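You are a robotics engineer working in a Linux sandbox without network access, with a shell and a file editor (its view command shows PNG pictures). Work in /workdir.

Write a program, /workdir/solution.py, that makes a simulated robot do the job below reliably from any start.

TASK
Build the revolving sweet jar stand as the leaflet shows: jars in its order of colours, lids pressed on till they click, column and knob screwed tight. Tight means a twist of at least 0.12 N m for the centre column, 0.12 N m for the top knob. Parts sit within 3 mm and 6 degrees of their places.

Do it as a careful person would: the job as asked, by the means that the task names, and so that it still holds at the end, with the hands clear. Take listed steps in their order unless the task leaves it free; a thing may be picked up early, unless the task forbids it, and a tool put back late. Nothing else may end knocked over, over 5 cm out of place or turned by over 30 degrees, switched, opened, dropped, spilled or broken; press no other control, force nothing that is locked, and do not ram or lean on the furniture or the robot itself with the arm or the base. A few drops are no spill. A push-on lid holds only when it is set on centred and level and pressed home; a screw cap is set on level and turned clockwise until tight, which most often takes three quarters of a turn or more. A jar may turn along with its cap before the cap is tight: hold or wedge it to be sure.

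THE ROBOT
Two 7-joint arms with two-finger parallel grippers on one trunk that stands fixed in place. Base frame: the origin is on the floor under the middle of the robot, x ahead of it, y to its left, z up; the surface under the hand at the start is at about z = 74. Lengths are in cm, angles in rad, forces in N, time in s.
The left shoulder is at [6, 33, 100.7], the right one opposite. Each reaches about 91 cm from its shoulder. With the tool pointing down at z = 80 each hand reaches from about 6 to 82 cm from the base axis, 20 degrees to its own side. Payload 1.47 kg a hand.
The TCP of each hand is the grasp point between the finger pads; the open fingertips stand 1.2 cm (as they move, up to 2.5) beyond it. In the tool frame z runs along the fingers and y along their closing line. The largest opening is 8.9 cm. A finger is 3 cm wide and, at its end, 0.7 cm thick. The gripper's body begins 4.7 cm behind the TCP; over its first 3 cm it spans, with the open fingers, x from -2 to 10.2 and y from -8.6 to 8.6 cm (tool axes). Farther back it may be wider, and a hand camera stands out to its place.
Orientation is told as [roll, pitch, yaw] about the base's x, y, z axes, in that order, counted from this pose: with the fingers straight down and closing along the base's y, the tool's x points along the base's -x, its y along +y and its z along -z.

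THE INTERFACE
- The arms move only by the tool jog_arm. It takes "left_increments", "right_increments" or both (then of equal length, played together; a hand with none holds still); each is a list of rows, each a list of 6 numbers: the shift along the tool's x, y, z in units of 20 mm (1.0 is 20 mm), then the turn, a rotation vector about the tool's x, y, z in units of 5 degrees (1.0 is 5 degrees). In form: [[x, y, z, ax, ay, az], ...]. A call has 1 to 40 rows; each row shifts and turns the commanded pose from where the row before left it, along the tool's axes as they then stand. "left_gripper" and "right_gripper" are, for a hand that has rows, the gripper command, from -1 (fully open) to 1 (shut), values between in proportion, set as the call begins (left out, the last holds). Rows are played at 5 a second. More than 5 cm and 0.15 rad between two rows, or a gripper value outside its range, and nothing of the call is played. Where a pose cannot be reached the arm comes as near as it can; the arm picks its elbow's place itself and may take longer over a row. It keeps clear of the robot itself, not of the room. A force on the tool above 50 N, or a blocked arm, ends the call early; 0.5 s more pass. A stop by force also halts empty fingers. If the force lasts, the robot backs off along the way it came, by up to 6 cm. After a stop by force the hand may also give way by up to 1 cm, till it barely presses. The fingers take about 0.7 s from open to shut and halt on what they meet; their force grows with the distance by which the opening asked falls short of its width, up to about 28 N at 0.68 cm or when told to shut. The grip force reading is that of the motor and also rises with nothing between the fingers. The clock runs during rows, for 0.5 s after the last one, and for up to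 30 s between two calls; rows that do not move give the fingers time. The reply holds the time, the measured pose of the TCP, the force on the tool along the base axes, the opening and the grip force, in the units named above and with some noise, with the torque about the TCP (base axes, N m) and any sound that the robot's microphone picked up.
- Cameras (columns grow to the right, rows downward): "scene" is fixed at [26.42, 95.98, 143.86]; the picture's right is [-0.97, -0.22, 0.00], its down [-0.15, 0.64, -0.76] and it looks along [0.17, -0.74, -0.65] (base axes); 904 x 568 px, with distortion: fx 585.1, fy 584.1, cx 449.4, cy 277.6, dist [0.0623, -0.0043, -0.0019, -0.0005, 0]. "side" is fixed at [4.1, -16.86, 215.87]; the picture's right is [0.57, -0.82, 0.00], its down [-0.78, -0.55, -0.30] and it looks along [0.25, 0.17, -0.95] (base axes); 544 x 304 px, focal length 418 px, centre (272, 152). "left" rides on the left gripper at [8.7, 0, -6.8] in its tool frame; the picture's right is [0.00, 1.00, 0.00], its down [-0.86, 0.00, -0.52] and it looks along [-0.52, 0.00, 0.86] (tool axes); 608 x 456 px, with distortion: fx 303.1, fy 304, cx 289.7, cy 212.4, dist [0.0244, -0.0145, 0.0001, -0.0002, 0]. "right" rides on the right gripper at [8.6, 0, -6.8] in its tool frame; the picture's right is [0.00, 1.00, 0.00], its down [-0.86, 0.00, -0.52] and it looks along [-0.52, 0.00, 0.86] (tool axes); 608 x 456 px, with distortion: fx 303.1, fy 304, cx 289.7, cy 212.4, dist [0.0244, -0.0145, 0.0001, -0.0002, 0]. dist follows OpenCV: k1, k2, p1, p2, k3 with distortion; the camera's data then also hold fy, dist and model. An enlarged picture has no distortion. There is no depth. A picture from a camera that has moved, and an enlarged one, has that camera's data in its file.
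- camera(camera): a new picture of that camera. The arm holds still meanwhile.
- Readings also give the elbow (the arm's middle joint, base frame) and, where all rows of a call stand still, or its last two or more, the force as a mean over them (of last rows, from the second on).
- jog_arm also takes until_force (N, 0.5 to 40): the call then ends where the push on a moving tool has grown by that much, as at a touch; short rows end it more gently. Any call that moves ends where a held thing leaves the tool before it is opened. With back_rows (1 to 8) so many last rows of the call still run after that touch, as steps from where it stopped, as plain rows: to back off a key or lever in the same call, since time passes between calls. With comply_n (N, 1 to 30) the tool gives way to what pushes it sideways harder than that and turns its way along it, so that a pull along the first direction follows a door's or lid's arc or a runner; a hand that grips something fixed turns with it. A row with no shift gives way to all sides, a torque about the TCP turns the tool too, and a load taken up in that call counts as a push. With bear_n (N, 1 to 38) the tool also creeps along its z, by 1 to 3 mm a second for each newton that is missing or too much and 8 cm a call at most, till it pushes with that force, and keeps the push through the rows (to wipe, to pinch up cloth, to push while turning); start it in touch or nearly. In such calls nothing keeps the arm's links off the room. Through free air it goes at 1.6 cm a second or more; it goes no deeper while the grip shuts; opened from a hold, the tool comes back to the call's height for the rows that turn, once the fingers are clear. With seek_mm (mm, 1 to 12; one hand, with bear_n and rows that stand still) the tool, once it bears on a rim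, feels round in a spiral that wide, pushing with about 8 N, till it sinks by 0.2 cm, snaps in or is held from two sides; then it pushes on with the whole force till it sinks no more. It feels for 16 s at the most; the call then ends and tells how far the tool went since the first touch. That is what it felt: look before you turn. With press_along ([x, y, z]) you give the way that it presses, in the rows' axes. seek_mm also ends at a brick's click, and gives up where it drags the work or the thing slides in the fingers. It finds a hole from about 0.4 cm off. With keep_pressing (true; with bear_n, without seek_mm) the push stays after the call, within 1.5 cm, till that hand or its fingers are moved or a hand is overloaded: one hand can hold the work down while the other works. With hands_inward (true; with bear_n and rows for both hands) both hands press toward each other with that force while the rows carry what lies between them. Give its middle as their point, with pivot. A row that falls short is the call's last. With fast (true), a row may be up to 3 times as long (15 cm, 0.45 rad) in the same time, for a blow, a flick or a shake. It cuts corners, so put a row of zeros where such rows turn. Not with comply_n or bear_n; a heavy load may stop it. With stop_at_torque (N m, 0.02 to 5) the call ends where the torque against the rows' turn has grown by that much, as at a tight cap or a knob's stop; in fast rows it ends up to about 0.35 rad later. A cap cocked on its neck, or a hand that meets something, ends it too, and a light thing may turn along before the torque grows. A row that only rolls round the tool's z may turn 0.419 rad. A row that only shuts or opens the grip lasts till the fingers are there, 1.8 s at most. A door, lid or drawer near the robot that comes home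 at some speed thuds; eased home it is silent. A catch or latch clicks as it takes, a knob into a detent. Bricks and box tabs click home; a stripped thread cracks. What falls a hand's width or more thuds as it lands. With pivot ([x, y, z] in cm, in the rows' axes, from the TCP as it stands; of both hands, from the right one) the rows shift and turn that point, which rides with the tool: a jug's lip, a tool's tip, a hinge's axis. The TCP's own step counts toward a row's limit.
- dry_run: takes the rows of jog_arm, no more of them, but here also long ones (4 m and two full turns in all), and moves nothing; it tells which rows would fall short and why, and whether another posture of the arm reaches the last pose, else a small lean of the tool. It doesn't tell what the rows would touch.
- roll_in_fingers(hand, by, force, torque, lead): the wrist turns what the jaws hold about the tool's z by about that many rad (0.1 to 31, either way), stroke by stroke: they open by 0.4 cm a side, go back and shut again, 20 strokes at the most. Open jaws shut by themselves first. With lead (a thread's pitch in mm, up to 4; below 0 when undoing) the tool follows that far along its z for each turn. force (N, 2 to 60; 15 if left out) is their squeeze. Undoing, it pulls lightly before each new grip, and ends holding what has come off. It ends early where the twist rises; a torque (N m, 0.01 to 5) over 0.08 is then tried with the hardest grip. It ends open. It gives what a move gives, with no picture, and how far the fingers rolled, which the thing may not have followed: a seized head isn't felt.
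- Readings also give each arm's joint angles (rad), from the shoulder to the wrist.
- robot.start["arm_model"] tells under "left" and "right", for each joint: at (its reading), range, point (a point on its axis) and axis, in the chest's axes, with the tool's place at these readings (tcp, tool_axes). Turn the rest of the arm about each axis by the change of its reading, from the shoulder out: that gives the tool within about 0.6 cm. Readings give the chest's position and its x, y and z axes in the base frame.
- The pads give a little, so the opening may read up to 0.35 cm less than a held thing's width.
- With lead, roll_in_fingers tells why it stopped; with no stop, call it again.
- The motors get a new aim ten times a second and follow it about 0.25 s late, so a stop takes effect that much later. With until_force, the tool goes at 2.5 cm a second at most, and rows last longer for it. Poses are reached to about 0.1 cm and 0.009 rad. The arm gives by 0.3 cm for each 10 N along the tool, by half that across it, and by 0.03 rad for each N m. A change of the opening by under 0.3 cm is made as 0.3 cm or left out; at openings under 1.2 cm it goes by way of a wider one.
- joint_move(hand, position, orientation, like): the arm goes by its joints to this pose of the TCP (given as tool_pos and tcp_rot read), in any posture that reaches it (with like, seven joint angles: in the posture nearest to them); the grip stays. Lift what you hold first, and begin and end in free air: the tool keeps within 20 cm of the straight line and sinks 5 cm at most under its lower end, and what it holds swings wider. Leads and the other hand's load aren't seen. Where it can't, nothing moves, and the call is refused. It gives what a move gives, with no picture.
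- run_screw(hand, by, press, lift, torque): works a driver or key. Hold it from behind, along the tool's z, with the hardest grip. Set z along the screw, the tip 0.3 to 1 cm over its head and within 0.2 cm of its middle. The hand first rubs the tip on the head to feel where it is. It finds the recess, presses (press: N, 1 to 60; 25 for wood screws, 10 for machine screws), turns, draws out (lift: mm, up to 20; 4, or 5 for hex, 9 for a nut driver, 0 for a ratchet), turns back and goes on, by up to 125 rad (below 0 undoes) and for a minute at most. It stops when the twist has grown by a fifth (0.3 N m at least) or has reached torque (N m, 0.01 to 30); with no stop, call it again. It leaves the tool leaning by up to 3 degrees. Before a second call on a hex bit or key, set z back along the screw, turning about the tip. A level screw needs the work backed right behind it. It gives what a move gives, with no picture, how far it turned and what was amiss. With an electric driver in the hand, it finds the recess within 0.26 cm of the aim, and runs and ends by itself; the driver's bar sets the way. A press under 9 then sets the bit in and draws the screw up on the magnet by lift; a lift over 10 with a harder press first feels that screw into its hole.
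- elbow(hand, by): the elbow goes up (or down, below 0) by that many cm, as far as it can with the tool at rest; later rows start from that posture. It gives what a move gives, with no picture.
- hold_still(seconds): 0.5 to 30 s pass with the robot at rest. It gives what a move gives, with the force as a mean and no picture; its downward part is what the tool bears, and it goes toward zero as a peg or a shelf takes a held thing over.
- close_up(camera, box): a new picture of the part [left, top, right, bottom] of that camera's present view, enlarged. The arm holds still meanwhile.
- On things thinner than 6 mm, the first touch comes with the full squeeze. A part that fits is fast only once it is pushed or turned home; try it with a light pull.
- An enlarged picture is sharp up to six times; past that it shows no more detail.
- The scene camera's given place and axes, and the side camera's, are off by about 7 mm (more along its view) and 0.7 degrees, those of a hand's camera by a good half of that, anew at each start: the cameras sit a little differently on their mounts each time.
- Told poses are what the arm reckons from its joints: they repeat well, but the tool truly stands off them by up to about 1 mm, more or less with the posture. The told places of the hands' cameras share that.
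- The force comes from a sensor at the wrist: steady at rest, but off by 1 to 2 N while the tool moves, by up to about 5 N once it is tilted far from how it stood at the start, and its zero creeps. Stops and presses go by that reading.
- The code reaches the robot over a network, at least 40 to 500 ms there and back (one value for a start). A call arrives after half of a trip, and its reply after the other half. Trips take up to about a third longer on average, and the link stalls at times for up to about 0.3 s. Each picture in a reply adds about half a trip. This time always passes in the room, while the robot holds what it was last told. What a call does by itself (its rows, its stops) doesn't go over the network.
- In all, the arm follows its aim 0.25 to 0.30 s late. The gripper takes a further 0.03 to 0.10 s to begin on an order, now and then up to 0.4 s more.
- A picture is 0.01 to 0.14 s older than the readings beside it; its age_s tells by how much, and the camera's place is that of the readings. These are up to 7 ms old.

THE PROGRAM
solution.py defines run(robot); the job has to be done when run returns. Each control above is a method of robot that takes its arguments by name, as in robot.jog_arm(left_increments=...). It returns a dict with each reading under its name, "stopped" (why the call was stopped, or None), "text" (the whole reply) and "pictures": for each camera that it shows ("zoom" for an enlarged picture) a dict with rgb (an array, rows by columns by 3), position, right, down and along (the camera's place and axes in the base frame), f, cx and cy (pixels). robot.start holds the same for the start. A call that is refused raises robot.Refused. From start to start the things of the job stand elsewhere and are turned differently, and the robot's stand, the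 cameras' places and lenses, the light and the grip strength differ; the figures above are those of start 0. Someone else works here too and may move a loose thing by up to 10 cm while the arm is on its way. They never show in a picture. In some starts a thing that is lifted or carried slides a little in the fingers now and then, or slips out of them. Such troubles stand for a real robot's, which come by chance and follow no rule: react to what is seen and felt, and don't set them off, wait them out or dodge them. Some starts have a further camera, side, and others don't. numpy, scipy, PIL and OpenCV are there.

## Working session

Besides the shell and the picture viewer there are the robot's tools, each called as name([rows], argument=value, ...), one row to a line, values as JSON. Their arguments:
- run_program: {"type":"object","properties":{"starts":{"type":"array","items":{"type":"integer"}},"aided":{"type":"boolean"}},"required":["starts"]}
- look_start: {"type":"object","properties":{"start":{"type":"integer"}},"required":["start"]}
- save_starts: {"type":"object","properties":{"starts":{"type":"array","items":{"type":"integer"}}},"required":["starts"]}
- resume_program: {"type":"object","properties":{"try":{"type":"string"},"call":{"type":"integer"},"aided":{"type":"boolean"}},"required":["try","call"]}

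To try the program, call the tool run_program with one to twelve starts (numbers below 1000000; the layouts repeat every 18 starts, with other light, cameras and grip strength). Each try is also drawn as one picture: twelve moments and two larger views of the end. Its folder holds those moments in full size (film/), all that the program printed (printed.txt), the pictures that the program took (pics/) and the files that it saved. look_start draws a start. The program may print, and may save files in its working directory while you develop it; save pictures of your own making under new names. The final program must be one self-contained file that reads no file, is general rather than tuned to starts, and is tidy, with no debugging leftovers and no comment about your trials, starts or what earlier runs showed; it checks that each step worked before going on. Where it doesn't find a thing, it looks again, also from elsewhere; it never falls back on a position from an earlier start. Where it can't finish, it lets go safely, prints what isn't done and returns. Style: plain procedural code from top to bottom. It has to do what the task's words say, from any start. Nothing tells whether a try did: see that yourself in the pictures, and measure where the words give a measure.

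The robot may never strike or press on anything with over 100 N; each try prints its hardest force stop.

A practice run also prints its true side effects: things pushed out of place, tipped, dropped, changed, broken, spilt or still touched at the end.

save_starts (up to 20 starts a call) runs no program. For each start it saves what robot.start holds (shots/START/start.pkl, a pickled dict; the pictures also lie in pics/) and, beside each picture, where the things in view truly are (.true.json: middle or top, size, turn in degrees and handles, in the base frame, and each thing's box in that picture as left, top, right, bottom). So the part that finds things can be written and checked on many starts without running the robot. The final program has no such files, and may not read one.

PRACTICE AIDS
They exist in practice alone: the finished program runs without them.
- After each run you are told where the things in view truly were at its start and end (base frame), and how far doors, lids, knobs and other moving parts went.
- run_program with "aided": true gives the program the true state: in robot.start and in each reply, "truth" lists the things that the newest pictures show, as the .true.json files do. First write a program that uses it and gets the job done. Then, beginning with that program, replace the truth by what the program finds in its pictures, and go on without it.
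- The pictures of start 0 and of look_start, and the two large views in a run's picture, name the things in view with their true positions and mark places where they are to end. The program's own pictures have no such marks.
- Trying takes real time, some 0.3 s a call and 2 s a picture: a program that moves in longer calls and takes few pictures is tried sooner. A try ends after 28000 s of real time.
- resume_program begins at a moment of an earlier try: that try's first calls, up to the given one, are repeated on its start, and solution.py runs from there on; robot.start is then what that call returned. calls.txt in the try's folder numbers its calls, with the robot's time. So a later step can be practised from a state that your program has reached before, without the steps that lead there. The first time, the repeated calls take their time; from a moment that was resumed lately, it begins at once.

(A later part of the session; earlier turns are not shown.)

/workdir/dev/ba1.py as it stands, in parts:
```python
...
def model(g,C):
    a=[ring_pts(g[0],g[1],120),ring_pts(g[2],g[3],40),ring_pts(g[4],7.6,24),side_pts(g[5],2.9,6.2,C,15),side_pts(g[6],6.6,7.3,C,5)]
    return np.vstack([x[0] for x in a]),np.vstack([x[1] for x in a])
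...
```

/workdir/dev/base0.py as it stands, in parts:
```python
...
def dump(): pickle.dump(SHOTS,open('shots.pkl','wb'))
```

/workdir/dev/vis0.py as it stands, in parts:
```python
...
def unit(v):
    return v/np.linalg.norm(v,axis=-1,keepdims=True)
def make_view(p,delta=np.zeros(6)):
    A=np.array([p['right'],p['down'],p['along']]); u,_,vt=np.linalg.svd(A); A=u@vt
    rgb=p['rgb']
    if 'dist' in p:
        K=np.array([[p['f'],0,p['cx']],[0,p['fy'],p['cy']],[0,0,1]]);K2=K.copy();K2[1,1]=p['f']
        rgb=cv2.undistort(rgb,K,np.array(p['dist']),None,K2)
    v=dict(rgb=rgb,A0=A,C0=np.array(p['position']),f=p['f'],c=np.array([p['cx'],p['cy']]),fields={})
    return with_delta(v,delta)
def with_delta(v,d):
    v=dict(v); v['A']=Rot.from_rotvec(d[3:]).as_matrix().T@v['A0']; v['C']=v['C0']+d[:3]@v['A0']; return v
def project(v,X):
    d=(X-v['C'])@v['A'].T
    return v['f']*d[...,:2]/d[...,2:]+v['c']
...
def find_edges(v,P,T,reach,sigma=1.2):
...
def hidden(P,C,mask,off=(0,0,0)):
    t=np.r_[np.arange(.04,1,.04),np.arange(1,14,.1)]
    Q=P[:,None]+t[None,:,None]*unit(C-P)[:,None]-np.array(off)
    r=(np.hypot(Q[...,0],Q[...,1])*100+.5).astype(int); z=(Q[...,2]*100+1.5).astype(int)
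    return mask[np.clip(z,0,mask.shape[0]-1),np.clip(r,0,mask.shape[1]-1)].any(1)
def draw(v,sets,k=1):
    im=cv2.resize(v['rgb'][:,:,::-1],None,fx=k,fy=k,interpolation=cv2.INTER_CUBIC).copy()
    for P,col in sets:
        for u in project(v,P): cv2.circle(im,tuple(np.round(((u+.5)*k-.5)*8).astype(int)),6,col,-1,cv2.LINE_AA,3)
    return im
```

run_program(starts=[12,7,30,25], aided=true)

```text
start 12: the program ran to its end; ended at 144 s after 120 calls; force stops 0; side effects: none; picture: runs/006_start12/film.png
truly, at the start (base frame, cm): jar stand foot middle [41.9, 7.6, 77.8], turned -88.0 degrees; thrust bearing middle [62.7, 21.8, 74.5], turned -23.0 degrees; large jar carrier middle [44.3, 29.4, 75.5], turned 95.0 degrees; red sweet jar middle [34.2, 48.6, 77.1], turned -65.0 degrees; yellow sweet jar middle [29.2, -11.9, 77.1], turned 45.0 degrees; green sweet jar middle [48.2, 53.7, 77.1], turned -71.0 degrees; purple sweet jar middle [27.0, -26.5, 77.1], turned -127.0 degrees; thrust bearing middle [62.4, 5.8, 74.5], turned -62.0 degrees; small jar carrier middle [47.7, -12.2, 75.5], turned -169.0 degrees; orange sweet jar middle [29.6, 24.1, 77.1], turned -86.0 degrees; blue sweet jar middle [56.2, -33.8, 77.1], turned 158.0 degrees; white sweet jar middle [37.4, -27.3, 77.1], turned 95.0 degrees; centre column middle [53.5, 15.2, 80.3], turned -88.0 degrees; top knob middle [33.4, -3.6, 75.3], turned -123.0 degrees; jar lid middle [32.8, 59.1, 75.3], turned 111.0 degrees; jar lid middle [22.0, 23.2, 75.3], turned 145.0 degrees
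truly, at the end (base frame, cm): jar stand foot middle [41.9, 7.6, 77.8], turned -88.0 degrees; thrust bearing middle [62.7, 21.8, 74.5], turned -23.0 degrees; large jar carrier middle [44.3, 29.4, 75.5], turned 95.0 degrees; red sweet jar middle [34.2, 48.6, 77.1], turned -65.0 degrees; yellow sweet jar middle [29.2, -11.9, 77.1], turned 45.0 degrees; green sweet jar middle [48.2, 53.7, 77.1], turned -71.0 degrees; purple sweet jar middle [27.0, -26.5, 77.1], turned -127.0 degrees; thrust bearing middle [62.4, 5.8, 74.5], turned -62.0 degrees; small jar carrier middle [47.7, -12.2, 75.5], turned -169.0 degrees; orange sweet jar middle [29.6, 24.1, 77.1], turned -86.0 degrees; blue sweet jar middle [56.2, -33.8, 77.1], turned 158.0 degrees; white sweet jar middle [37.4, -27.3, 77.1], turned 95.0 degrees; centre column middle [53.5, 15.2, 80.3], turned -88.0 degrees; top knob middle [33.4, -3.6, 75.3], turned -123.0 degrees; jar lid middle [32.8, 59.1, 75.3], turned 111.0 degrees; jar lid middle [22.0, 23.2, 75.3], turned 145.0 degrees
6, 1.274, -2.793]
x 0.02 7.7 [45.36, 19.22, 103.22] [0.0, -0.002, 0.0] [0.412, -0.209, -0.068, 2.075, -0.016, 1.274, -2.793]
x 0.02 8.7 [45.36, 19.22, 103.22] [0.0, -0.002, 0.0] [0.412, -0.209, -0.068, 2.075, -0.016, 1.274, -2.793]
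x -0.02 9.7 [45.36, 19.22, 103.22] [0.0, -0.002, 0.0] [0.412, -0.209, -0.068, 2.075, -0.016, 1.274, -2.793]
x -0.02 10.7 [45.36, 19.22, 103.22] [0.0, -0.002, 0.0] [0.412, -0.209, -0.068, 2.075, -0.016, 1.274, -2.793]
x 0.05 11.8 [45.36, 19.22, 103.22] [0.0, -0.002, 0.0] [0.412, -0.209, -0.068, 2.075, -0.016, 1.274, -2.793]
x 0.05 12.8 [45.24, 19.24, 103.22] [0.0, -0.002, 0.0] [0.412, -0.215, -0.068, 2.08, -0.016, 1.274, -2.793]
x -0.05 13.8 [45.25, 19.24, 103.22] [0.0, -0.002, 0.0] [0.412, -0.215, -0.068, 2.079, -0.016, 1.274, -2.793]
x -0.05 14.9 [45.37, 19.2, 103.22] [0.0, -0.002, 0.0] [0.412, -0.209, -0.068, 2.075, -0.014, 1.274, -2.793]
x 0.1 16.0 [45.23, 19.24, 103.24] [0.0, -0.002, 0.0] [0.412, -0.215, -0.068, 2.08, -0.016, 1.274, -2.793]
x -0.1 17.0 [45.37, 19.21, 103.21] [0.0, -0.002, 0.0] [0.412, -0.209, -0.068, 2.075, -0.014, 1.274, -2.793]
x 0.2 18.1 [45.13, 19.18, 103.21] [0.0, -0.002, 0.0] [0.412, -0.216, -0.066, 2.082, -0.016, 1.274, -2.791]
x -0.2 19.1 [45.38, 19.22, 103.23] [0.0, -0.002, 0.0] [0.412, -0.209, -0.068, 2.073, -0.014, 1.274, -2.793]
x 1 20.2 [44.35, 19.24, 103.22] [0.0, -0.002, 0.0] [0.414, -0.243, -0.063, 2.107, -0.016, 1.274, -2.784]
x -1 21.2 [45.4, 19.22, 103.25] [0.0, 0.0, 0.0] [0.412, -0.209, -0.068, 2.073, -0.014, 1.276, -2.793]
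hold 23.0 [45.37, 19.21, 103.24] [0.0, -0.002, 0.0] [0.412, -0.209, -0.068, 2.075, -0.016, 1.274, -2.793]
ry 0.002 24.1 [45.37, 19.21, 103.24] [0.0, -0.002, 0.0] [0.412, -0.209, -0.068, 2.075, -0.016, 1.274, -2.793]
ry 0.002 25.1 [45.38, 19.21, 103.24] [0.0, -0.002, 0.0] [0.412, -0.209, -0.068, 2.075, -0.016, 1.274, -2.793]
ry -0.004 26.1 [45.38, 19.21, 103.24] [0.0, -0.002, 0.0] [0.412, -0.209, -0.068, 2.075, -0.016, 1.274, -2.793]
ry 0.01 27.2 [45.39, 19.23, 103.24] [-0.005, 0.005, 0.0] [0.412, -0.204, -0.072, 2.07, -0.009, 1.281, -2.798]
ry -0.01 28.2 [45.37, 19.2, 103.25] [0.0, -0.002, 0.0] [0.412, -0.209, -0.068, 2.075, -0.016, 1.274, -2.793]
left hand would fall short: row 1 (row 1: the arm is stretched; short by 14.2 cm and 0.0 rad; no clear posture reaches the last pose from here)
{'stopped': None, 'left hand would fall short': 'row 1 (row 1: the arm is stretched; short by 14.2 cm and 0.0 rad; no clear posture reaches the last pose from here)', 'pictures': {}}

start 7: the program ran to its end; ended at 124 s after 94 calls; force stops 0; side effects: none; picture: runs/006_start7/film.png
truly, at the start (base frame, cm): jar stand foot middle [41.8, 12.3, 77.8], turned -68.0 degrees; thrust bearing middle [55.1, 31.4, 74.5], turned 101.0 degrees; large jar carrier middle [41.1, 36.1, 75.5], turned -94.0 degrees; red sweet jar middle [35.6, 59.9, 77.1], turned 137.0 degrees; yellow sweet jar middle [24.5, -7.0, 77.1], turned -62.0 degrees; green sweet jar middle [57.8, 44.4, 77.1], turned -173.0 degrees; purple sweet jar middle [26.6, -23.2, 77.1], turned 162.0 degrees; thrust bearing middle [26.1, 9.5, 74.5], turned 103.0 degrees; small jar carrier middle [41.7, -14.8, 75.5], turned 87.0 degrees; orange sweet jar middle [26.0, 41.2, 77.1], turned 1.0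 degrees; blue sweet jar middle [56.9, -27.9, 77.1], turned 154.0 degrees; white sweet jar middle [37.4, -30.6, 77.1], turned -60.0 degrees; centre column middle [60.8, 19.8, 75.6], turned 3.0 degrees; top knob middle [58.2, -14.0, 75.3], turned -114.0 degrees; jar lid middle [44.0, 56.0, 75.3], turned -105.0 degrees; jar lid middle [23.3, 26.4, 75.3], turned -101.0 degrees
truly, at the end (base frame, cm): jar stand foot middle [41.8, 12.3, 77.8], turned -68.0 degrees; thrust bearing middle [55.1, 31.4, 74.5], turned 101.0 degrees; large jar carrier middle [41.1, 36.1, 75.5], turned -94.0 degrees; red sweet jar middle [35.6, 59.9, 77.1], turned 137.0 degrees; yellow sweet jar middle [24.5, -7.0, 77.1], turned -62.0 degrees; green sweet jar middle [57.8, 44.4, 77.1], turned -173.0 degrees; purple sweet jar middle [26.6, -23.2, 77.1], turned 162.0 degrees; thrust bearing middle [26.1, 9.5, 74.5], turned 103.0 degrees; small jar carrier middle [41.7, -14.8, 75.5], turned 87.0 degrees; orange sweet jar middle [26.0, 41.2, 77.1], turned 1.0 degrees; blue sweet jar middle [56.9, -27.9, 77.1], turned 154.0 degrees; white sweet jar middle [37.4, -30.6, 77.1], turned -60.0 degrees; centre column middle [60.8, 19.8, 75.6], turned 3.0 degrees; top knob middle [58.2, -14.0, 75.3], turned -114.0 degrees; jar lid middle [44.0, 56.0, 75.3], turned -105.0 degrees; jar lid middle [23.3, 26.4, 75.3], turned -101.0 degrees

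start 30: the program ran to its end; ended at 151 s after 120 calls; force stops 0; side effects: none; picture: runs/006_start30/film.png
truly, at the start (base frame, cm): jar stand foot middle [41.9, 7.6, 77.8], turned -88.0 degrees; thrust bearing middle [62.7, 21.8, 74.5], turned -23.0 degrees; large jar carrier middle [44.3, 29.4, 75.5], turned 95.0 degrees; red sweet jar middle [34.2, 48.6, 77.1], turned -65.0 degrees; yellow sweet jar middle [29.2, -11.9, 77.1], turned 45.0 degrees; green sweet jar middle [48.2, 53.7, 77.1], turned -71.0 degrees; purple sweet jar middle [27.0, -26.5, 77.1], turned -127.0 degrees; thrust bearing middle [62.4, 5.8, 74.5], turned -62.0 degrees; small jar carrier middle [47.7, -12.2, 75.5], turned -169.0 degrees; orange sweet jar middle [29.6, 24.1, 77.1], turned -86.0 degrees; blue sweet jar middle [56.2, -33.8, 77.1], turned 158.0 degrees; white sweet jar middle [37.4, -27.3, 77.1], turned 95.0 degrees; centre column middle [53.5, 15.2, 80.3], turned -88.0 degrees; top knob middle [33.4, -3.6, 75.3], turned -123.0 degrees; jar lid middle [32.8, 59.1, 75.3], turned 111.0 degrees; jar lid middle [22.0, 23.2, 75.3], turned 145.0 degrees
truly, at the end (base frame, cm): jar stand foot middle [41.9, 7.6, 77.8], turned -88.0 degrees; thrust bearing middle [62.7, 21.8, 74.5], turned -23.0 degrees; large jar carrier middle [44.3, 29.4, 75.5], turned 95.0 degrees; red sweet jar middle [34.2, 48.6, 77.1], turned -65.0 degrees; yellow sweet jar middle [29.2, -11.9, 77.1], turned 45.0 degrees; green sweet jar middle [48.2, 53.7, 77.1], turned -71.0 degrees; purple sweet jar middle [27.0, -26.5, 77.1], turned -127.0 degrees; thrust bearing middle [62.4, 5.8, 74.5], turned -62.0 degrees; small jar carrier middle [47.7, -12.2, 75.5], turned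 -169.0 degrees; orange sweet jar middle [29.6, 24.1, 77.1], turned -86.0 degrees; blue sweet jar middle [56.2, -33.8, 77.1], turned 158.0 degrees; white sweet jar middle [37.4, -27.3, 77.1], turned 95.0 degrees; centre column middle [53.5, 15.2, 80.3], turned -88.0 degrees; top knob middle [33.4, -3.6, 75.3], turned -123.0 degrees; jar lid middle [32.8, 59.1, 75.3], turned 111.0 degrees; jar lid middle [22.0, 23.2, 75.3], turned 145.0 degrees
 0.02 8.8 [37.6, 20.86, 108.34] [0.0, 0.0, 0.0] [0.958, -0.536, -0.436, 2.15, -0.218, 1.489, -2.548]
x -0.02 9.9 [37.6, 20.86, 108.34] [0.0, 0.0, 0.0] [0.958, -0.536, -0.436, 2.15, -0.218, 1.489, -2.548]
x -0.02 10.9 [37.6, 20.86, 108.34] [0.0, 0.0, 0.0] [0.958, -0.536, -0.436, 2.15, -0.218, 1.489, -2.548]
x 0.05 12.0 [37.59, 20.86, 108.34] [0.0, 0.0, 0.0] [0.958, -0.536, -0.436, 2.15, -0.218, 1.489, -2.548]
x 0.05 13.0 [37.49, 20.88, 108.35] [0.0, 0.0, 0.0] [0.956, -0.539, -0.435, 2.152, -0.218, 1.489, -2.546]
x -0.05 14.1 [37.5, 20.88, 108.35] [0.0, 0.0, 0.0] [0.956, -0.539, -0.435, 2.152, -0.218, 1.489, -2.546]
x -0.05 15.1 [37.61, 20.85, 108.32] [0.0, 0.0, 0.0] [0.958, -0.536, -0.436, 2.149, -0.218, 1.489, -2.548]
x 0.1 16.2 [37.48, 20.86, 108.34] [0.0, 0.0, 0.0] [0.956, -0.539, -0.435, 2.152, -0.218, 1.489, -2.546]
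x -0.1 17.2 [37.6, 20.85, 108.34] [0.0, 0.0, 0.0] [0.956, -0.536, -0.436, 2.149, -0.218, 1.489, -2.548]
x 0.2 18.3 [37.35, 20.78, 108.34] [0.0, 0.0, 0.0] [0.956, -0.543, -0.433, 2.154, -0.218, 1.489, -2.543]
x -0.2 19.3 [37.62, 20.85, 108.36] [0.0, 0.0, 0.0] [0.956, -0.536, -0.436, 2.149, -0.218, 1.489, -2.548]
x 1 20.4 [36.62, 20.87, 108.34] [0.0, 0.0, 0.0] [0.953, -0.565, -0.417, 2.173, -0.22, 1.496, -2.531]
x -1 21.4 [37.63, 20.79, 108.31] [0.0, 0.002, 0.0] [0.956, -0.534, -0.436, 2.149, -0.216, 1.487, -2.548]
hold 23.2 [37.61, 20.8, 108.31] [0.0, 0.0, 0.0] [0.956, -0.534, -0.435, 2.15, -0.216, 1.487, -2.548]
ry 0.002 24.3 [37.61, 20.8, 108.31] [0.0, 0.0, 0.0] [0.956, -0.534, -0.435, 2.15, -0.216, 1.487, -2.548]
ry 0.002 25.3 [37.61, 20.8, 108.31] [0.0, 0.0, 0.0] [0.956, -0.534, -0.435, 2.15, -0.216, 1.487, -2.548]
ry -0.004 26.4 [37.61, 20.8, 108.31] [0.0, 0.0, 0.0] [0.956, -0.534, -0.435, 2.15, -0.216, 1.487, -2.548]
ry 0.01 27.4 [37.62, 20.8, 108.31] [0.002, 0.009, 0.0] [0.958, -0.527, -0.44, 2.142, -0.213, 1.494, -2.552]
ry -0.01 28.5 [37.61, 20.8, 108.31] [0.0, 0.0, 0.0] [0.956, -0.534, -0.435, 2.15, -0.216, 1.487, -2.548]
left hand would fall short: row 1 (row 1: joint 7 at its end (1 is at the shoulder); short by 8.9 cm and 0.0 rad; no clear posture reaches the last pose from here; it does with the tool turned by [0.0, -0.524, 0.0] rad about the base axes)
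{'stopped': None, 'left hand would fall short': 'row 1 (row 1: joint 7 at its end (1 is at the shoulder); short by 8.9 cm and 0.0 rad; no clear posture reaches the last pose from here; it does with the tool turned by [0.0, -0.524, 0.0] rad about the base axes)', 'pictures': {}}

start 25: the program ran to its end; ended at 111 s after 94 calls; force stops 0; side effects: none; picture: runs/006_start25/film.png
truly, at the start (base frame, cm): jar stand foot middle [41.8, 12.3, 77.8], turned -68.0 degrees; thrust bearing middle [55.1, 31.4, 74.5], turned 101.0 degrees; large jar carrier middle [41.1, 36.1, 75.5], turned -94.0 degrees; red sweet jar middle [35.6, 59.9, 77.1], turned 137.0 degrees; yellow sweet jar middle [24.5, -7.0, 77.1], turned -62.0 degrees; green sweet jar middle [57.8, 44.4, 77.1], turned -173.0 degrees; purple sweet jar middle [26.6, -23.2, 77.1], turned 162.0 degrees; thrust bearing middle [26.1, 9.5, 74.5], turned 103.0 degrees; small jar carrier middle [41.7, -14.8, 75.5], turned 87.0 degrees; orange sweet jar middle [26.0, 41.2, 77.1], turned 1.0 degrees; blue sweet jar middle [56.9, -27.9, 77.1], turned 154.0 degrees; white sweet jar middle [37.4, -30.6, 77.1], turned -60.0 degrees; centre column middle [60.8, 19.8, 75.6], turned 3.0 degrees; top knob middle [58.2, -14.0, 75.3], turned -114.0 degrees; jar lid middle [44.0, 56.0, 75.3], turned -105.0 degrees; jar lid middle [23.3, 26.4, 75.3], turned -101.0 degrees
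truly, at the end (base frame, cm): jar stand foot middle [41.8, 12.3, 77.8], turned -68.0 degrees; thrust bearing middle [55.1, 31.4, 74.5], turned 101.0 degrees; large jar carrier middle [41.1, 36.1, 75.5], turned -94.0 degrees; red sweet jar middle [35.6, 59.9, 77.1], turned 137.0 degrees; yellow sweet jar middle [24.5, -7.0, 77.1], turned -62.0 degrees; green sweet jar middle [57.8, 44.4, 77.1], turned -173.0 degrees; purple sweet jar middle [26.6, -23.2, 77.1], turned 162.0 degrees; thrust bearing middle [26.1, 9.5, 74.5], turned 103.0 degrees; small jar carrier middle [41.7, -14.8, 75.5], turned 87.0 degrees; orange sweet jar middle [26.0, 41.2, 77.1], turned 1.0 degrees; blue sweet jar middle [56.9, -27.9, 77.1], turned 154.0 degrees; white sweet jar middle [37.4, -30.6, 77.1], turned -60.0 degrees; centre column middle [60.8, 19.8, 75.6], turned 3.0 degrees; top knob middle [58.2, -14.0, 75.3], turned -114.0 degrees; jar lid middle [44.0, 56.0, 75.3], turned -105.0 degrees; jar lid middle [23.3, 26.4, 75.3], turned -101.0 degrees
```

```bash
cd /workdir; cat > dev/ba2.py <<'EOF'
import sys,pickle; sys.path.insert(0,'/workdir/dev')
from ba1 import *
np.set_printoptions(suppress=True,linewidth=200,precision=4)
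R0=np.diag([-1.,1.,-1.])
out={}
for run in ['006_start12','006_start7','006_start30','006_start25']:
  S=pickle.load(open(f'runs/{run}/shots.pkl','rb'))
  T={t['name']:np.array(t['centre']) for t in pickle.load(open(f'runs/{run}/truth.pkl','rb'))}
  for hand in('left','right'):
    sh=[(t,p,r) for t,h,p,r in S if h==hand and t[0]=='v' and not t.endswith('_w')]
    V=[make_view(p) for t,p,r in sh]
    mp=[];mr=[]
    for v,(t,p,r) in zip(V,sh):
        R=Rot.from_euler('xyz',r[hand+'_tcp_rot']).as_matrix()@R0
        mp.append(R.T@(v['C0']-r[hand+'_tool_pos'])); mr.append(v['A0']@R)
    mR=Rot.from_matrix(mr).mean().as_matrix()
    o=T['jar stand foot'].copy(); o[2]=74
    g0=np.array([7.19,.8,1.59,2.4,.31,.49,.41])
    x=np.r_[np.zeros(6),o,g0]
    for it,reach in enumerate([30,20,12,8,5,4,3,3,3]):
        obs=[]
        for v in V:
            v=with_delta(v,x[:6]); P,Tn=model(x[9:],v['C']-x[6:9]); P0,_=model(g0,v['C']-x[6:9]); ok=~hidden(P0,v['C']-x[6:9],M)
            if it<2: ok[120:]=False
            e,n,w=find_edges(v,P+x[6:9],Tn,reach); obs.append((e,n,w*ok))
        def res(x):
            r=[]
            for v,(e,n,w) in zip(V,obs):
                v=with_delta(v,x[:6]); P,_=model(x[9:],v['C']-x[6:9]); r.append(w*((project(v,P+x[6:9])-e)*n).sum(1))
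            return np.concatenate(r+[(x[9:]-g0)*(1000 if it<5 else 10),x[:3]*3,x[3:6]*200])
        s=least_squares(res,x,loss='soft_l1',f_scale=max(.5,reach/6),x_scale='jac'); x=s.x
    print(run,hand,x[:6],x[6:9]-o,x[9:],np.sqrt(np.mean(s.fun**2)).round(2))
    print('   told mount',np.mean(mp,0),np.std(mp,0),mR[2],mR[0])
    out[run,hand]=(x[:6],np.mean(mp,0),mR)
pickle.dump(out,open('dev/cal.pkl','wb'))
EOF
python3 dev/ba2.py
```

```text
006_start12 left [-0.654   0.2178  0.0748 -0.0015 -0.0008  0.004 ] [ 0.0604 -0.0851  0.0752] [7.1923 0.8205 1.5912 2.3405 0.3076 0.489  0.4111] 0.45
   told mount [ 8.6691  0.0834 -6.7457] [0.0157 0.0113 0.0144] [-0.5172  0.0005  0.8559] [ 0.001  1.    -0.   ]
006_start12 right [ 0.0446 -0.1587 -1.1037  0.001   0.0005  0.0025] [ 0.0385 -0.0267  0.0594] [7.1903 0.7746 1.5882 2.3108 0.3088 0.4858 0.4138] 0.45
   told mount [ 8.5598  0.0144 -6.6837] [0.014  0.0221 0.0161] [-0.5169  0.0005  0.856 ] [0.0013 1.     0.0002]
006_start7 left [-0.1515  0.2578 -0.176  -0.0001 -0.0032  0.0055] [-0.093   0.0228  0.0639] [7.1845 0.8267 1.5894 2.3447 0.303  0.4896 0.411 ] 0.47
   told mount [ 8.679   0.0858 -6.7621] [0.0168 0.016  0.0152] [-0.5171 -0.0002  0.8559] [-0.0009  1.     -0.0003]
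006_start7 right [-0.001   0.0991  0.3947  0.0014 -0.0076 -0.0005] [-0.1519  0.0547  0.0037] [7.1734 0.8258 1.5892 2.3411 0.3031 0.4843 0.4123] 0.55
   told mount [ 8.606   0.0365 -6.7659] [0.0168 0.0109 0.0179] [-0.5172 -0.0003  0.8559] [-0.0008  1.     -0.0001]
006_start30 left [-0.1492  0.1126 -0.1557 -0.0076 -0.0001 -0.0018] [ 0.0004 -0.0435  0.1165] [7.1799 0.8351 1.5921 2.3599 0.3041 0.4889 0.4103] 0.53
   told mount [ 8.6852  0.0806 -6.7487] [0.0096 0.0102 0.0122] [-0.5172  0.0001  0.8559] [-0.0002  1.     -0.0002]
006_start30 right [-0.5112  0.2426  0.2952  0.004  -0.0018  0.006 ] [0.0166 0.0294 0.0952] [7.19   0.7773 1.5903 2.3177 0.3077 0.4866 0.4234] 0.75
   told mount [ 8.6002  0.0175 -6.7571] [0.0114 0.0141 0.0167] [-0.5169  0.0001  0.856 ] [-0.0002  1.     -0.0003]
006_start25 left [ 0.2719  0.1152 -0.6669  0.0096 -0.0113  0.0031] [-0.0782  0.0114  0.0514] [7.1795 0.8356 1.5867 2.3531 0.3023 0.4883 0.4062] 0.45
   told mount [ 8.6821  0.088  -6.7431] [0.0147 0.0186 0.0135] [-0.517   0.0009  0.856 ] [ 0.0015  1.     -0.0001]
006_start25 right [-0.0605  0.2966  0.229  -0.0016  0.0031 -0.0036] [-0.0968  0.0429  0.0934] [7.1932 0.7986 1.5901 2.3231 0.3012 0.4881 0.4121] 0.48
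   told mount [ 8.6004  0.0201 -6.7574] [0.012  0.0103 0.0136] [-0.517   0.0007  0.856 ] [0.0013 1.     0.    ]
```

```bash
cd /workdir; cat > dev/fing1.py <<'EOF'
import sys,pickle; sys.path.insert(0,'/workdir/dev')
from vis0 import *
np.set_printoptions(suppress=True,linewidth=200,precision=4)
cal=pickle.load(open('dev/cal.pkl','rb'))
def load():
    D=[]
    for (run,hand),(d,mp,mR) in cal.items():
        S={t:p for t,h,p,r in pickle.load(open(f'runs/{run}/shots.pkl','rb')) if h==hand}
        vs=[]
        for t in('fingL','fingR'):
            v=make_view(S[t]); v['A0']=mR; v['C0']=mp; vs.append(with_delta(v,d))
        D.append((run,hand,d,vs))
    return D
def seg(a,b,n=12):
    a,b=np.array(a,float),np.array(b,float); return np.linspace(a,b,n),np.tile(unit(b-a),(n,1))
if __name__=='__main__':
    D=load(); ims=[]
    for v,s in zip(D[2][3],(-1,1)):
        L=[seg([-1.5,s*4.44,1.2],[-1.5,s*4.44,-3],22),seg([-1.5,s*4.44,1.2],[1.5,s*4.44,1.2],16),seg([1.5,s*5.14,1.2],[1.5,s*5.14,-3],22),seg([1.5,s*4.44,1.2],[1.5,s*5.14,1.2],4),seg([1.5,s*4.44,1.2],[1.5,s*4.44,-3],22)]
        v['rgb']=(255*(v['rgb']/255.)**.55).astype(np.uint8)
        ims.append(draw(v,[(p,(0,0,255)) for p,t in L],2)[:,200:1100] if s<0 else draw(v,[(p,(0,0,255)) for p,t in L],2)[:,50:950])
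    cv2.imwrite('v/a.png',np.hstack(ims))
EOF
python3 dev/fing1.py
```

```text
(no output)
```

View /workdir/v/a.png

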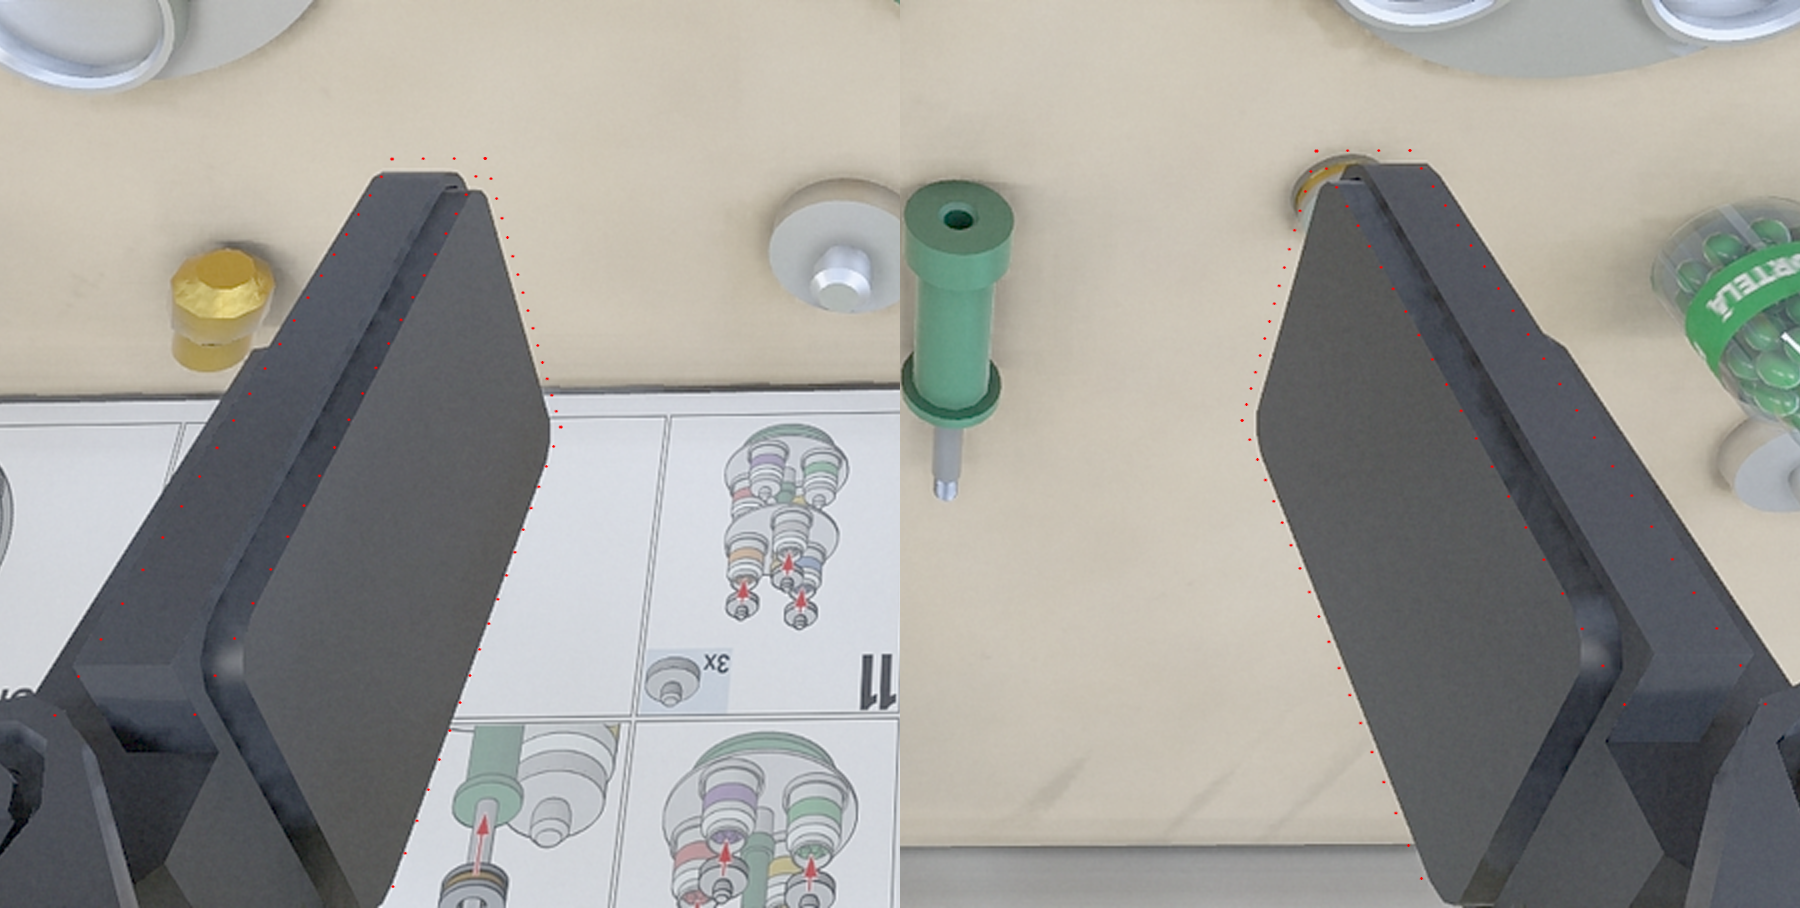

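```bash
cd /workdir; cat > dev/fing2.py <<'EOF'
import sys,pickle; sys.path.insert(0,'/workdir/dev')
from fing1 import *
D=load()
L0=np.array([[[-1.45,4.46,.7],[-1.45,4.46,-3.2]],[[-1.1,4.46,1.1],[1.1,4.46,1.1]],[[1.5,5.17,.85],[1.5,5.17,-.1]],[[1.45,4.75,1.1],[1.45,5.1,1.1]],[[.9,5.65,-.5],[.9,5.65,-1.3]]])
N=[24,20,14,8,12]
def pts(L,s):
    a=[seg(l[0]*[1,s,1],l[1]*[1,s,1],n) for l,n in zip(L,N)]
    return np.vstack([x[0] for x in a]),np.vstack([x[1] for x in a])
if len(sys.argv)>1:
    ims=[]
    for v,s in zip(D[2][3],(-1,1)):
        v['rgb']=(255*(v['rgb']/255.)**.55).astype(np.uint8)
        ims.append(draw(v,[(pts(L0,s)[0],(0,0,255))],2)[:,200:1100] if s<0 else draw(v,[(pts(L0,s)[0],(0,0,255))],2)[:,50:950])
    cv2.imwrite('v/a.png',np.hstack(ims)); 
x=np.r_[L0.ravel(),np.concatenate([d[2] for d in D])]; x0=x.copy(); nl=L0.size
for it,reach in enumerate([14,10,6,4,3,3]):
    L=x[:nl].reshape(L0.shape); obs=[]
    for i,d in enumerate(D):
        for v,s in zip(d[3],(-1,1)):
            obs.append((i,v,s)+find_edges(with_delta(v,x[nl+6*i:nl+6*i+6]),*pts(L,s),reach))
    def res(x):
        L=x[:nl].reshape(L0.shape); P={s:pts(L,s)[0] for s in(1,-1)}
        r=[w*((project(with_delta(v,x[nl+6*i:nl+6*i+6]),P[s])-e)*n).sum(1) for i,v,s,e,n,w in obs]
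        dL=L-L0
        return np.concatenate(r+[dL.ravel()*2,(dL[:,0]-dL[:,1]).ravel()*20,((x-x0)[nl:].reshape(-1,6)*[30,30,20,1000,1000,1000]).ravel()])
    s=least_squares(res,x,loss='soft_l1',f_scale=1,x_scale='jac',max_nfev=15); x=s.x
    print(it,np.sqrt(np.mean(s.fun**2)))
L=x[:nl].reshape(L0.shape); print(L.reshape(-1,6))
print((x-x0)[nl:].reshape(-1,6))
print('F only')
for i,d in enumerate(D):
    y=x[nl+6*i:nl+6*i+6].copy()
    for reach in (4,3):
        obs=[(v,pts(L,s)[0])+find_edges(with_delta(v,y),*pts(L,s),reach) for v,s in zip(d[3],(-1,1))]
        def res(y): return np.concatenate([w*((project(with_delta(v,y),P)-e)*n).sum(1) for v,P,e,n,w in obs]+[y*[.5,.5,.3,40,40,40]])
        s=least_squares(res,y,loss='soft_l1',f_scale=.3,x_scale='jac'); y=s.x
    va,vb=with_delta(d[3][0],y),with_delta(d[3][0],d[2])
    err=[(( (X-vb['C'])@vb['A'].T)@va['A']+va['C']-X).round(2) for X in (np.array([0,0,2.]),np.array([0,0,10.]),np.array([-5,0,30.]))]
    print(y-d[2],np.sqrt(np.mean(s.fun**2)).round(2),*err)
np.save('dev/L.npy',L)
EOF
python3 dev/fing2.py 1
```

```text
0 0.6299490533285234
1 0.22938574035134282
2 0.24816747372161252
3 0.23273974296601144
4 0.23035049108086647
5 0.23401086148317676
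[[-1.4416  4.44    0.701  -1.4445  4.441  -3.199 ]
 [-1.1022  4.4335  1.0476  1.0978  4.4301  1.0464]
 [ 1.6138  5.1252  0.8486  1.6189  5.1248 -0.1014]
 [ 1.4281  4.749   1.1436  1.4283  5.099   1.1436]
 [ 0.806   5.8242 -0.5006  0.8102  5.8258 -1.3006]]
[[ 0.0154  0.0146  0.0061 -0.0001  0.0004  0.0019]
 [ 0.0024 -0.0193 -0.0062  0.0002 -0.0001 -0.0002]
 [-0.0167 -0.0018  0.0239  0.0001  0.0003  0.0007]
 [-0.0107  0.0338 -0.0804 -0.0001 -0.0004 -0.0005]
 [-0.0019 -0.0062  0.0264  0.0001  0.0001 -0.0008]
 [-0.0079 -0.011  -0.0194 -0.0001 -0.0001 -0.0016]
 [-0.0148  0.0115 -0.0174 -0.0001  0.0002  0.0003]
 [-0.0079 -0.014   0.0426  0.0001 -0.0003 -0.0006]]
F only
[0.019  0.0186 0.004  0.0004 0.0003 0.0022] 0.16 [-0.02  0.02 -0.  ] [-0.01  0.03 -0.  ] [-0.01  0.05 -0.  ]
[ 0.0055 -0.0229 -0.005  -0.0001 -0.0003 -0.0002] 0.29 [0.02 0.   0.01] [ 0.02 -0.    0.01] [ 0.02 -0.01  0.01]
[-0.0408  0.0009  0.0235  0.0004  0.002   0.0002] 0.17 [-0.01 -0.02  0.02] [-0.01 -0.    0.02] [0.   0.04 0.02]
[-0.0016  0.047  -0.0858  0.0012 -0.0011 -0.0004] 0.15 [ 0.01 -0.01 -0.09] [ 0.02 -0.02 -0.09] [ 0.05 -0.05 -0.08]
[-0.0247 -0.0002  0.0243  0.0007  0.0017 -0.0013] 0.18 [-0.01  0.    0.03] [0.   0.01 0.03] [0.01 0.03 0.03]
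[-0.0388 -0.026  -0.0111 -0.0018  0.0022 -0.0025] 0.16 [ 0.01 -0.01 -0.01] [-0.   -0.   -0.01] [-0.04  0.03 -0.02]
[-0.0413  0.0095 -0.0183 -0.0003  0.0021 -0.0002] 0.33 [-0.   -0.01 -0.02] [-0.   -0.   -0.02] [-0.01  0.04 -0.02]
[ 0.0002 -0.0212  0.0454 -0.0006 -0.001  -0.0004] 0.14 [-0.01 -0.01  0.04] [-0.02 -0.02  0.04] [-0.03 -0.04  0.04]
```

```bash
cd /workdir
cat > dev/ik0.py <<'EOF'
import pickle,numpy as np
from scipy.spatial.transform import Rotation as Rot
from scipy.optimize import least_squares
np.set_printoptions(suppress=True,linewidth=200,precision=2)
d=pickle.load(open('shots/0/start.pkl','rb')); m=d['arm_model']['left']
R0=np.diag([-1.,1.,-1.])
def fk(q):
    R=np.eye(3);t=np.zeros(3);pts=[]
    for i in range(7):
        p=np.array(m['point'][i]);pts.append(R@p+t); Ri=Rot.from_rotvec(np.array(m['axis'][i])*(q[i]-m['at'][i])).as_matrix()
        t=R@(p-Ri@p)+t; R=R@Ri
    return R@m['tcp']+t+[0,0,100.7],R@np.array(m['tool_axes']).T,np.array(pts)+[0,0,100.7]
for q4 in (0,.2,.4,.6,1,2,2.5,2.8,3,3.15):
    p,R,P=fk([0,0,0,q4,0,0,0]); print(q4,np.linalg.norm(P[4]-P[0]).round(1),P[3],P[4])
lo,hi=np.array(m['range']).T
for x in (22,26,30,35,45,60,70,75,77):
  for z in (77,90,105):
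    R=Rot.from_euler('z',np.pi).as_matrix()@R0
    def res(q):
        p,Rq,_=fk(q); return np.r_[p-[x,33,z],20*Rot.from_matrix(Rq.T@R).as_rotvec(),.01*q[2],.01*q[4]]
    s=least_squares(res,[0,0,0,2,0,1,0],bounds=(lo,hi)); print(x-6,z,s.x,round(np.linalg.norm(s.fun[:6]),2))
S=pickle.load(open('runs/006_start7/shots.pkl','rb'))
for t,h,p,r in S:
    if t[0]=='v' and t[-1]!='w': print(h,t,r[h+'_joint angles'],r[h+'_elbow'],r[h+"_tcp_rot"],r.get(h+" joints allow a turn about the tool's z of"))
EOF
python3 dev/ik0.py
```

```text
0 63.6 [ 11.25  33.   130.  ] [  3.49  33.   164.25]
0.2 64.6 [ 11.25  33.   130.  ] [ 10.45  33.   165.11]
0.4 64.9 [ 11.25  33.   130.  ] [ 17.44  33.   164.57]
0.6 64.6 [ 11.25  33.   130.  ] [ 24.18  33.   162.65]
1 62.0 [ 11.25  33.   130.  ] [ 35.88  33.   155.03]
2 45.4 [ 11.25  33.   130.  ] [ 45.62  33.01 122.8 ]
2.5 32.6 [ 11.25  33.   130.  ] [ 37.96  33.01 107.2 ]
2.8 24.0 [ 11.25  33.   130.  ] [ 30.03  33.01 100.33]
3 18.1 [ 11.25  33.   130.  ] [23.76 33.01 97.19]
3.15 13.7 [ 11.25  33.   130.  ] [18.72 33.01 95.69]
16 77 [-0.77 -1.91  1.61  3.16  1.57  1.94 -0.8 ] 0.94
16 90 [-0.   -1.29 -0.    3.06  0.    1.37 -0.  ] 0.0
16 105 [-0.   -1.15 -0.    2.59  0.    1.7  -0.  ] 0.0
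20 77 [-0.39 -0.57  0.67  3.16  0.69  0.56 -0.41] 0.0
20 90 [-0.   -1.02 -0.    2.98  0.    1.18 -0.  ] 0.0
20 105 [-0.   -0.99 -0.    2.54  0.    1.59 -0.  ] 0.0
24 77 [-0.   -0.32 -0.    3.06  0.    0.4  -0.  ] 0.0
24 90 [-0.   -0.79 -0.    2.88  0.    1.05 -0.  ] 0.0
24 105 [-0.   -0.84 -0.    2.47  0.    1.51 -0.  ] 0.0
29 77 [-0.   -0.14 -0.    2.89  0.    0.39 -0.  ] 0.0
29 90 [-0.   -0.55 -0.    2.75  0.    0.95 -0.  ] 0.0
29 105 [-0.   -0.65 -0.    2.37  0.    1.42 -0.  ] 0.0
39 77 [-0.    0.14  0.    2.54  0.    0.46 -0.  ] 0.0
39 90 [-0.   -0.18 -0.    2.44  0.    0.88 -0.  ] 0.0
39 105 [-0.   -0.3  -0.    2.11  0.    1.33 -0.  ] 0.0
54 77 [-0.    0.51  0.    1.95  0.    0.67 -0.  ] 0.0
54 90 [-0.    0.3   0.    1.86  0.    0.98 -0.  ] 0.0
54 105 [-0.    0.21  0.    1.54  0.    1.39 -0.  ] 0.0
64 77 [-0.    0.81  0.    1.44  0.    0.89 -0.  ] 0.0
64 90 [-0.    0.65  0.    1.33  0.    1.17 -0.  ] 0.0
64 105 [-0.    0.69  0.    0.83  0.    1.63 -0.  ] 0.0
69 77 [-0.    1.02  0.    1.06  0.    1.06 -0.  ] 0.0
69 90 [-0.    0.91  0.    0.89  0.    1.35 -0.  ] 0.0
69 105 [ 0.    0.95 -0.01  0.4   0.01  1.72 -0.  ] 1.85
71 77 [-0.    1.15  0.    0.83  0.    1.17 -0.  ] 0.0
71 90 [ 0.    1.18 -0.01  0.4   0.01  1.56 -0.  ] 0.03
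71 105 [ 0.    0.96 -0.01  0.4   0.01  1.66 -0.  ] 2.96
left v0 [0.726, -0.178, -0.166, 2.409, -0.037, 0.909, -2.557] [6.5, 33.69, 130.49] [0.0, 0.0, 0.0] None
left v1 [0.646, 0.248, -0.246, 1.946, 0.199, 1.288, -2.831] [16.41, 26.71, 127.89] [0.002, 0.351, 0.0] None
left v2 [0.682, -0.426, 0.003, 2.752, -0.326, 0.604, -2.203] [0.29, 37.6, 129.59] [-0.005, -0.298, 0.004] None
left v3 [0.791, -0.471, -0.11, 2.295, -0.054, 1.319, -2.436] [0.31, 39.6, 129.19] [0.004, 0.002, 0.0] None
left v4 [0.637, 0.414, -0.19, 1.7, 0.168, 1.464, -1.892] [19.91, 24.01, 125.5] [0.391, 0.197, 0.897] None
left v5 [0.763, -0.066, -0.19, 2.293, -0.01, 0.916, -0.963] [9.01, 31.49, 130.31] [0.004, 0.002, 1.597] None
left v6 [0.579, -0.325, 0.11, 2.733, -0.565, 0.482, 0.468] [2.03, 34.91, 130.11] [-0.302, 0.302, 2.403] None
left v7 [0.548, -0.044, -0.051, 2.271, 0.0, 0.916, 0.496] [9.5, 31.21, 130.21] [0.0, -0.002, 3.14] None
left v8 [0.51, -0.548, -0.106, 2.559, 0.014, 0.78, 0.365] [-3.22, 38.79, 128.38] [0.196, 0.298, 3.136] None
left v9 [0.401, -0.024, 0.023, 2.304, 0.117, 0.906, 1.108] [10.09, 31.11, 130.1] [-0.002, -0.1, -2.383] None
right v0 [1.569, 0.464, -0.749, 1.738, 0.351, 1.075, -2.443] [9.59, -16.51, 125.2] [0.002, -0.003, 0.007] None
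right v1 [1.105, 0.805, -0.562, 1.185, 0.599, 1.562, -2.604] [19.4, -12.6, 117.82] [-0.003, 0.351, -0.007] None
right v2 [1.969, 0.358, -0.949, 2.046, 0.04, 0.735, -2.1] [4.9, -19.31, 127.1] [0.0, -0.3, 0.002] None
right v3 [1.843, 0.25, -0.925, 1.653, 0.209, 1.34, -2.255] [7.29, -21.99, 128.3] [0.004, 0.004, -0.002] None
right v4 [0.869, 1.206, -0.48, 0.36, 0.642, 1.983, -1.587] [26.63, -12.39, 106.8] [-0.365, 0.201, -0.841] None
right v5 [1.59, 0.653, -0.881, 1.552, 0.527, 1.185, -0.93] [9.7, -12.5, 121.98] [0.004, 0.002, -1.601] None
right v6 [2.204, 0.792, -1.283, 1.976, 0.541, 0.764, 0.033] [-2.9, -12.4, 120.2] [0.302, 0.298, -2.398] None
right v7 [1.689, 0.805, -1.155, 1.546, 0.75, 1.297, 0.429] [8.11, -10.0, 119.49] [0.005, -0.002, -3.138] None
right v8 [2.381, 0.572, -1.7, 2.047, 0.682, 0.883, 0.367] [-1.51, -18.71, 125.72] [-0.206, 0.302, -3.142] None
right v9 [1.714, 0.826, -1.22, 1.653, 0.902, 1.307, 1.059] [7.6, -9.8, 119.2] [0.001, -0.099, 2.382] None
```

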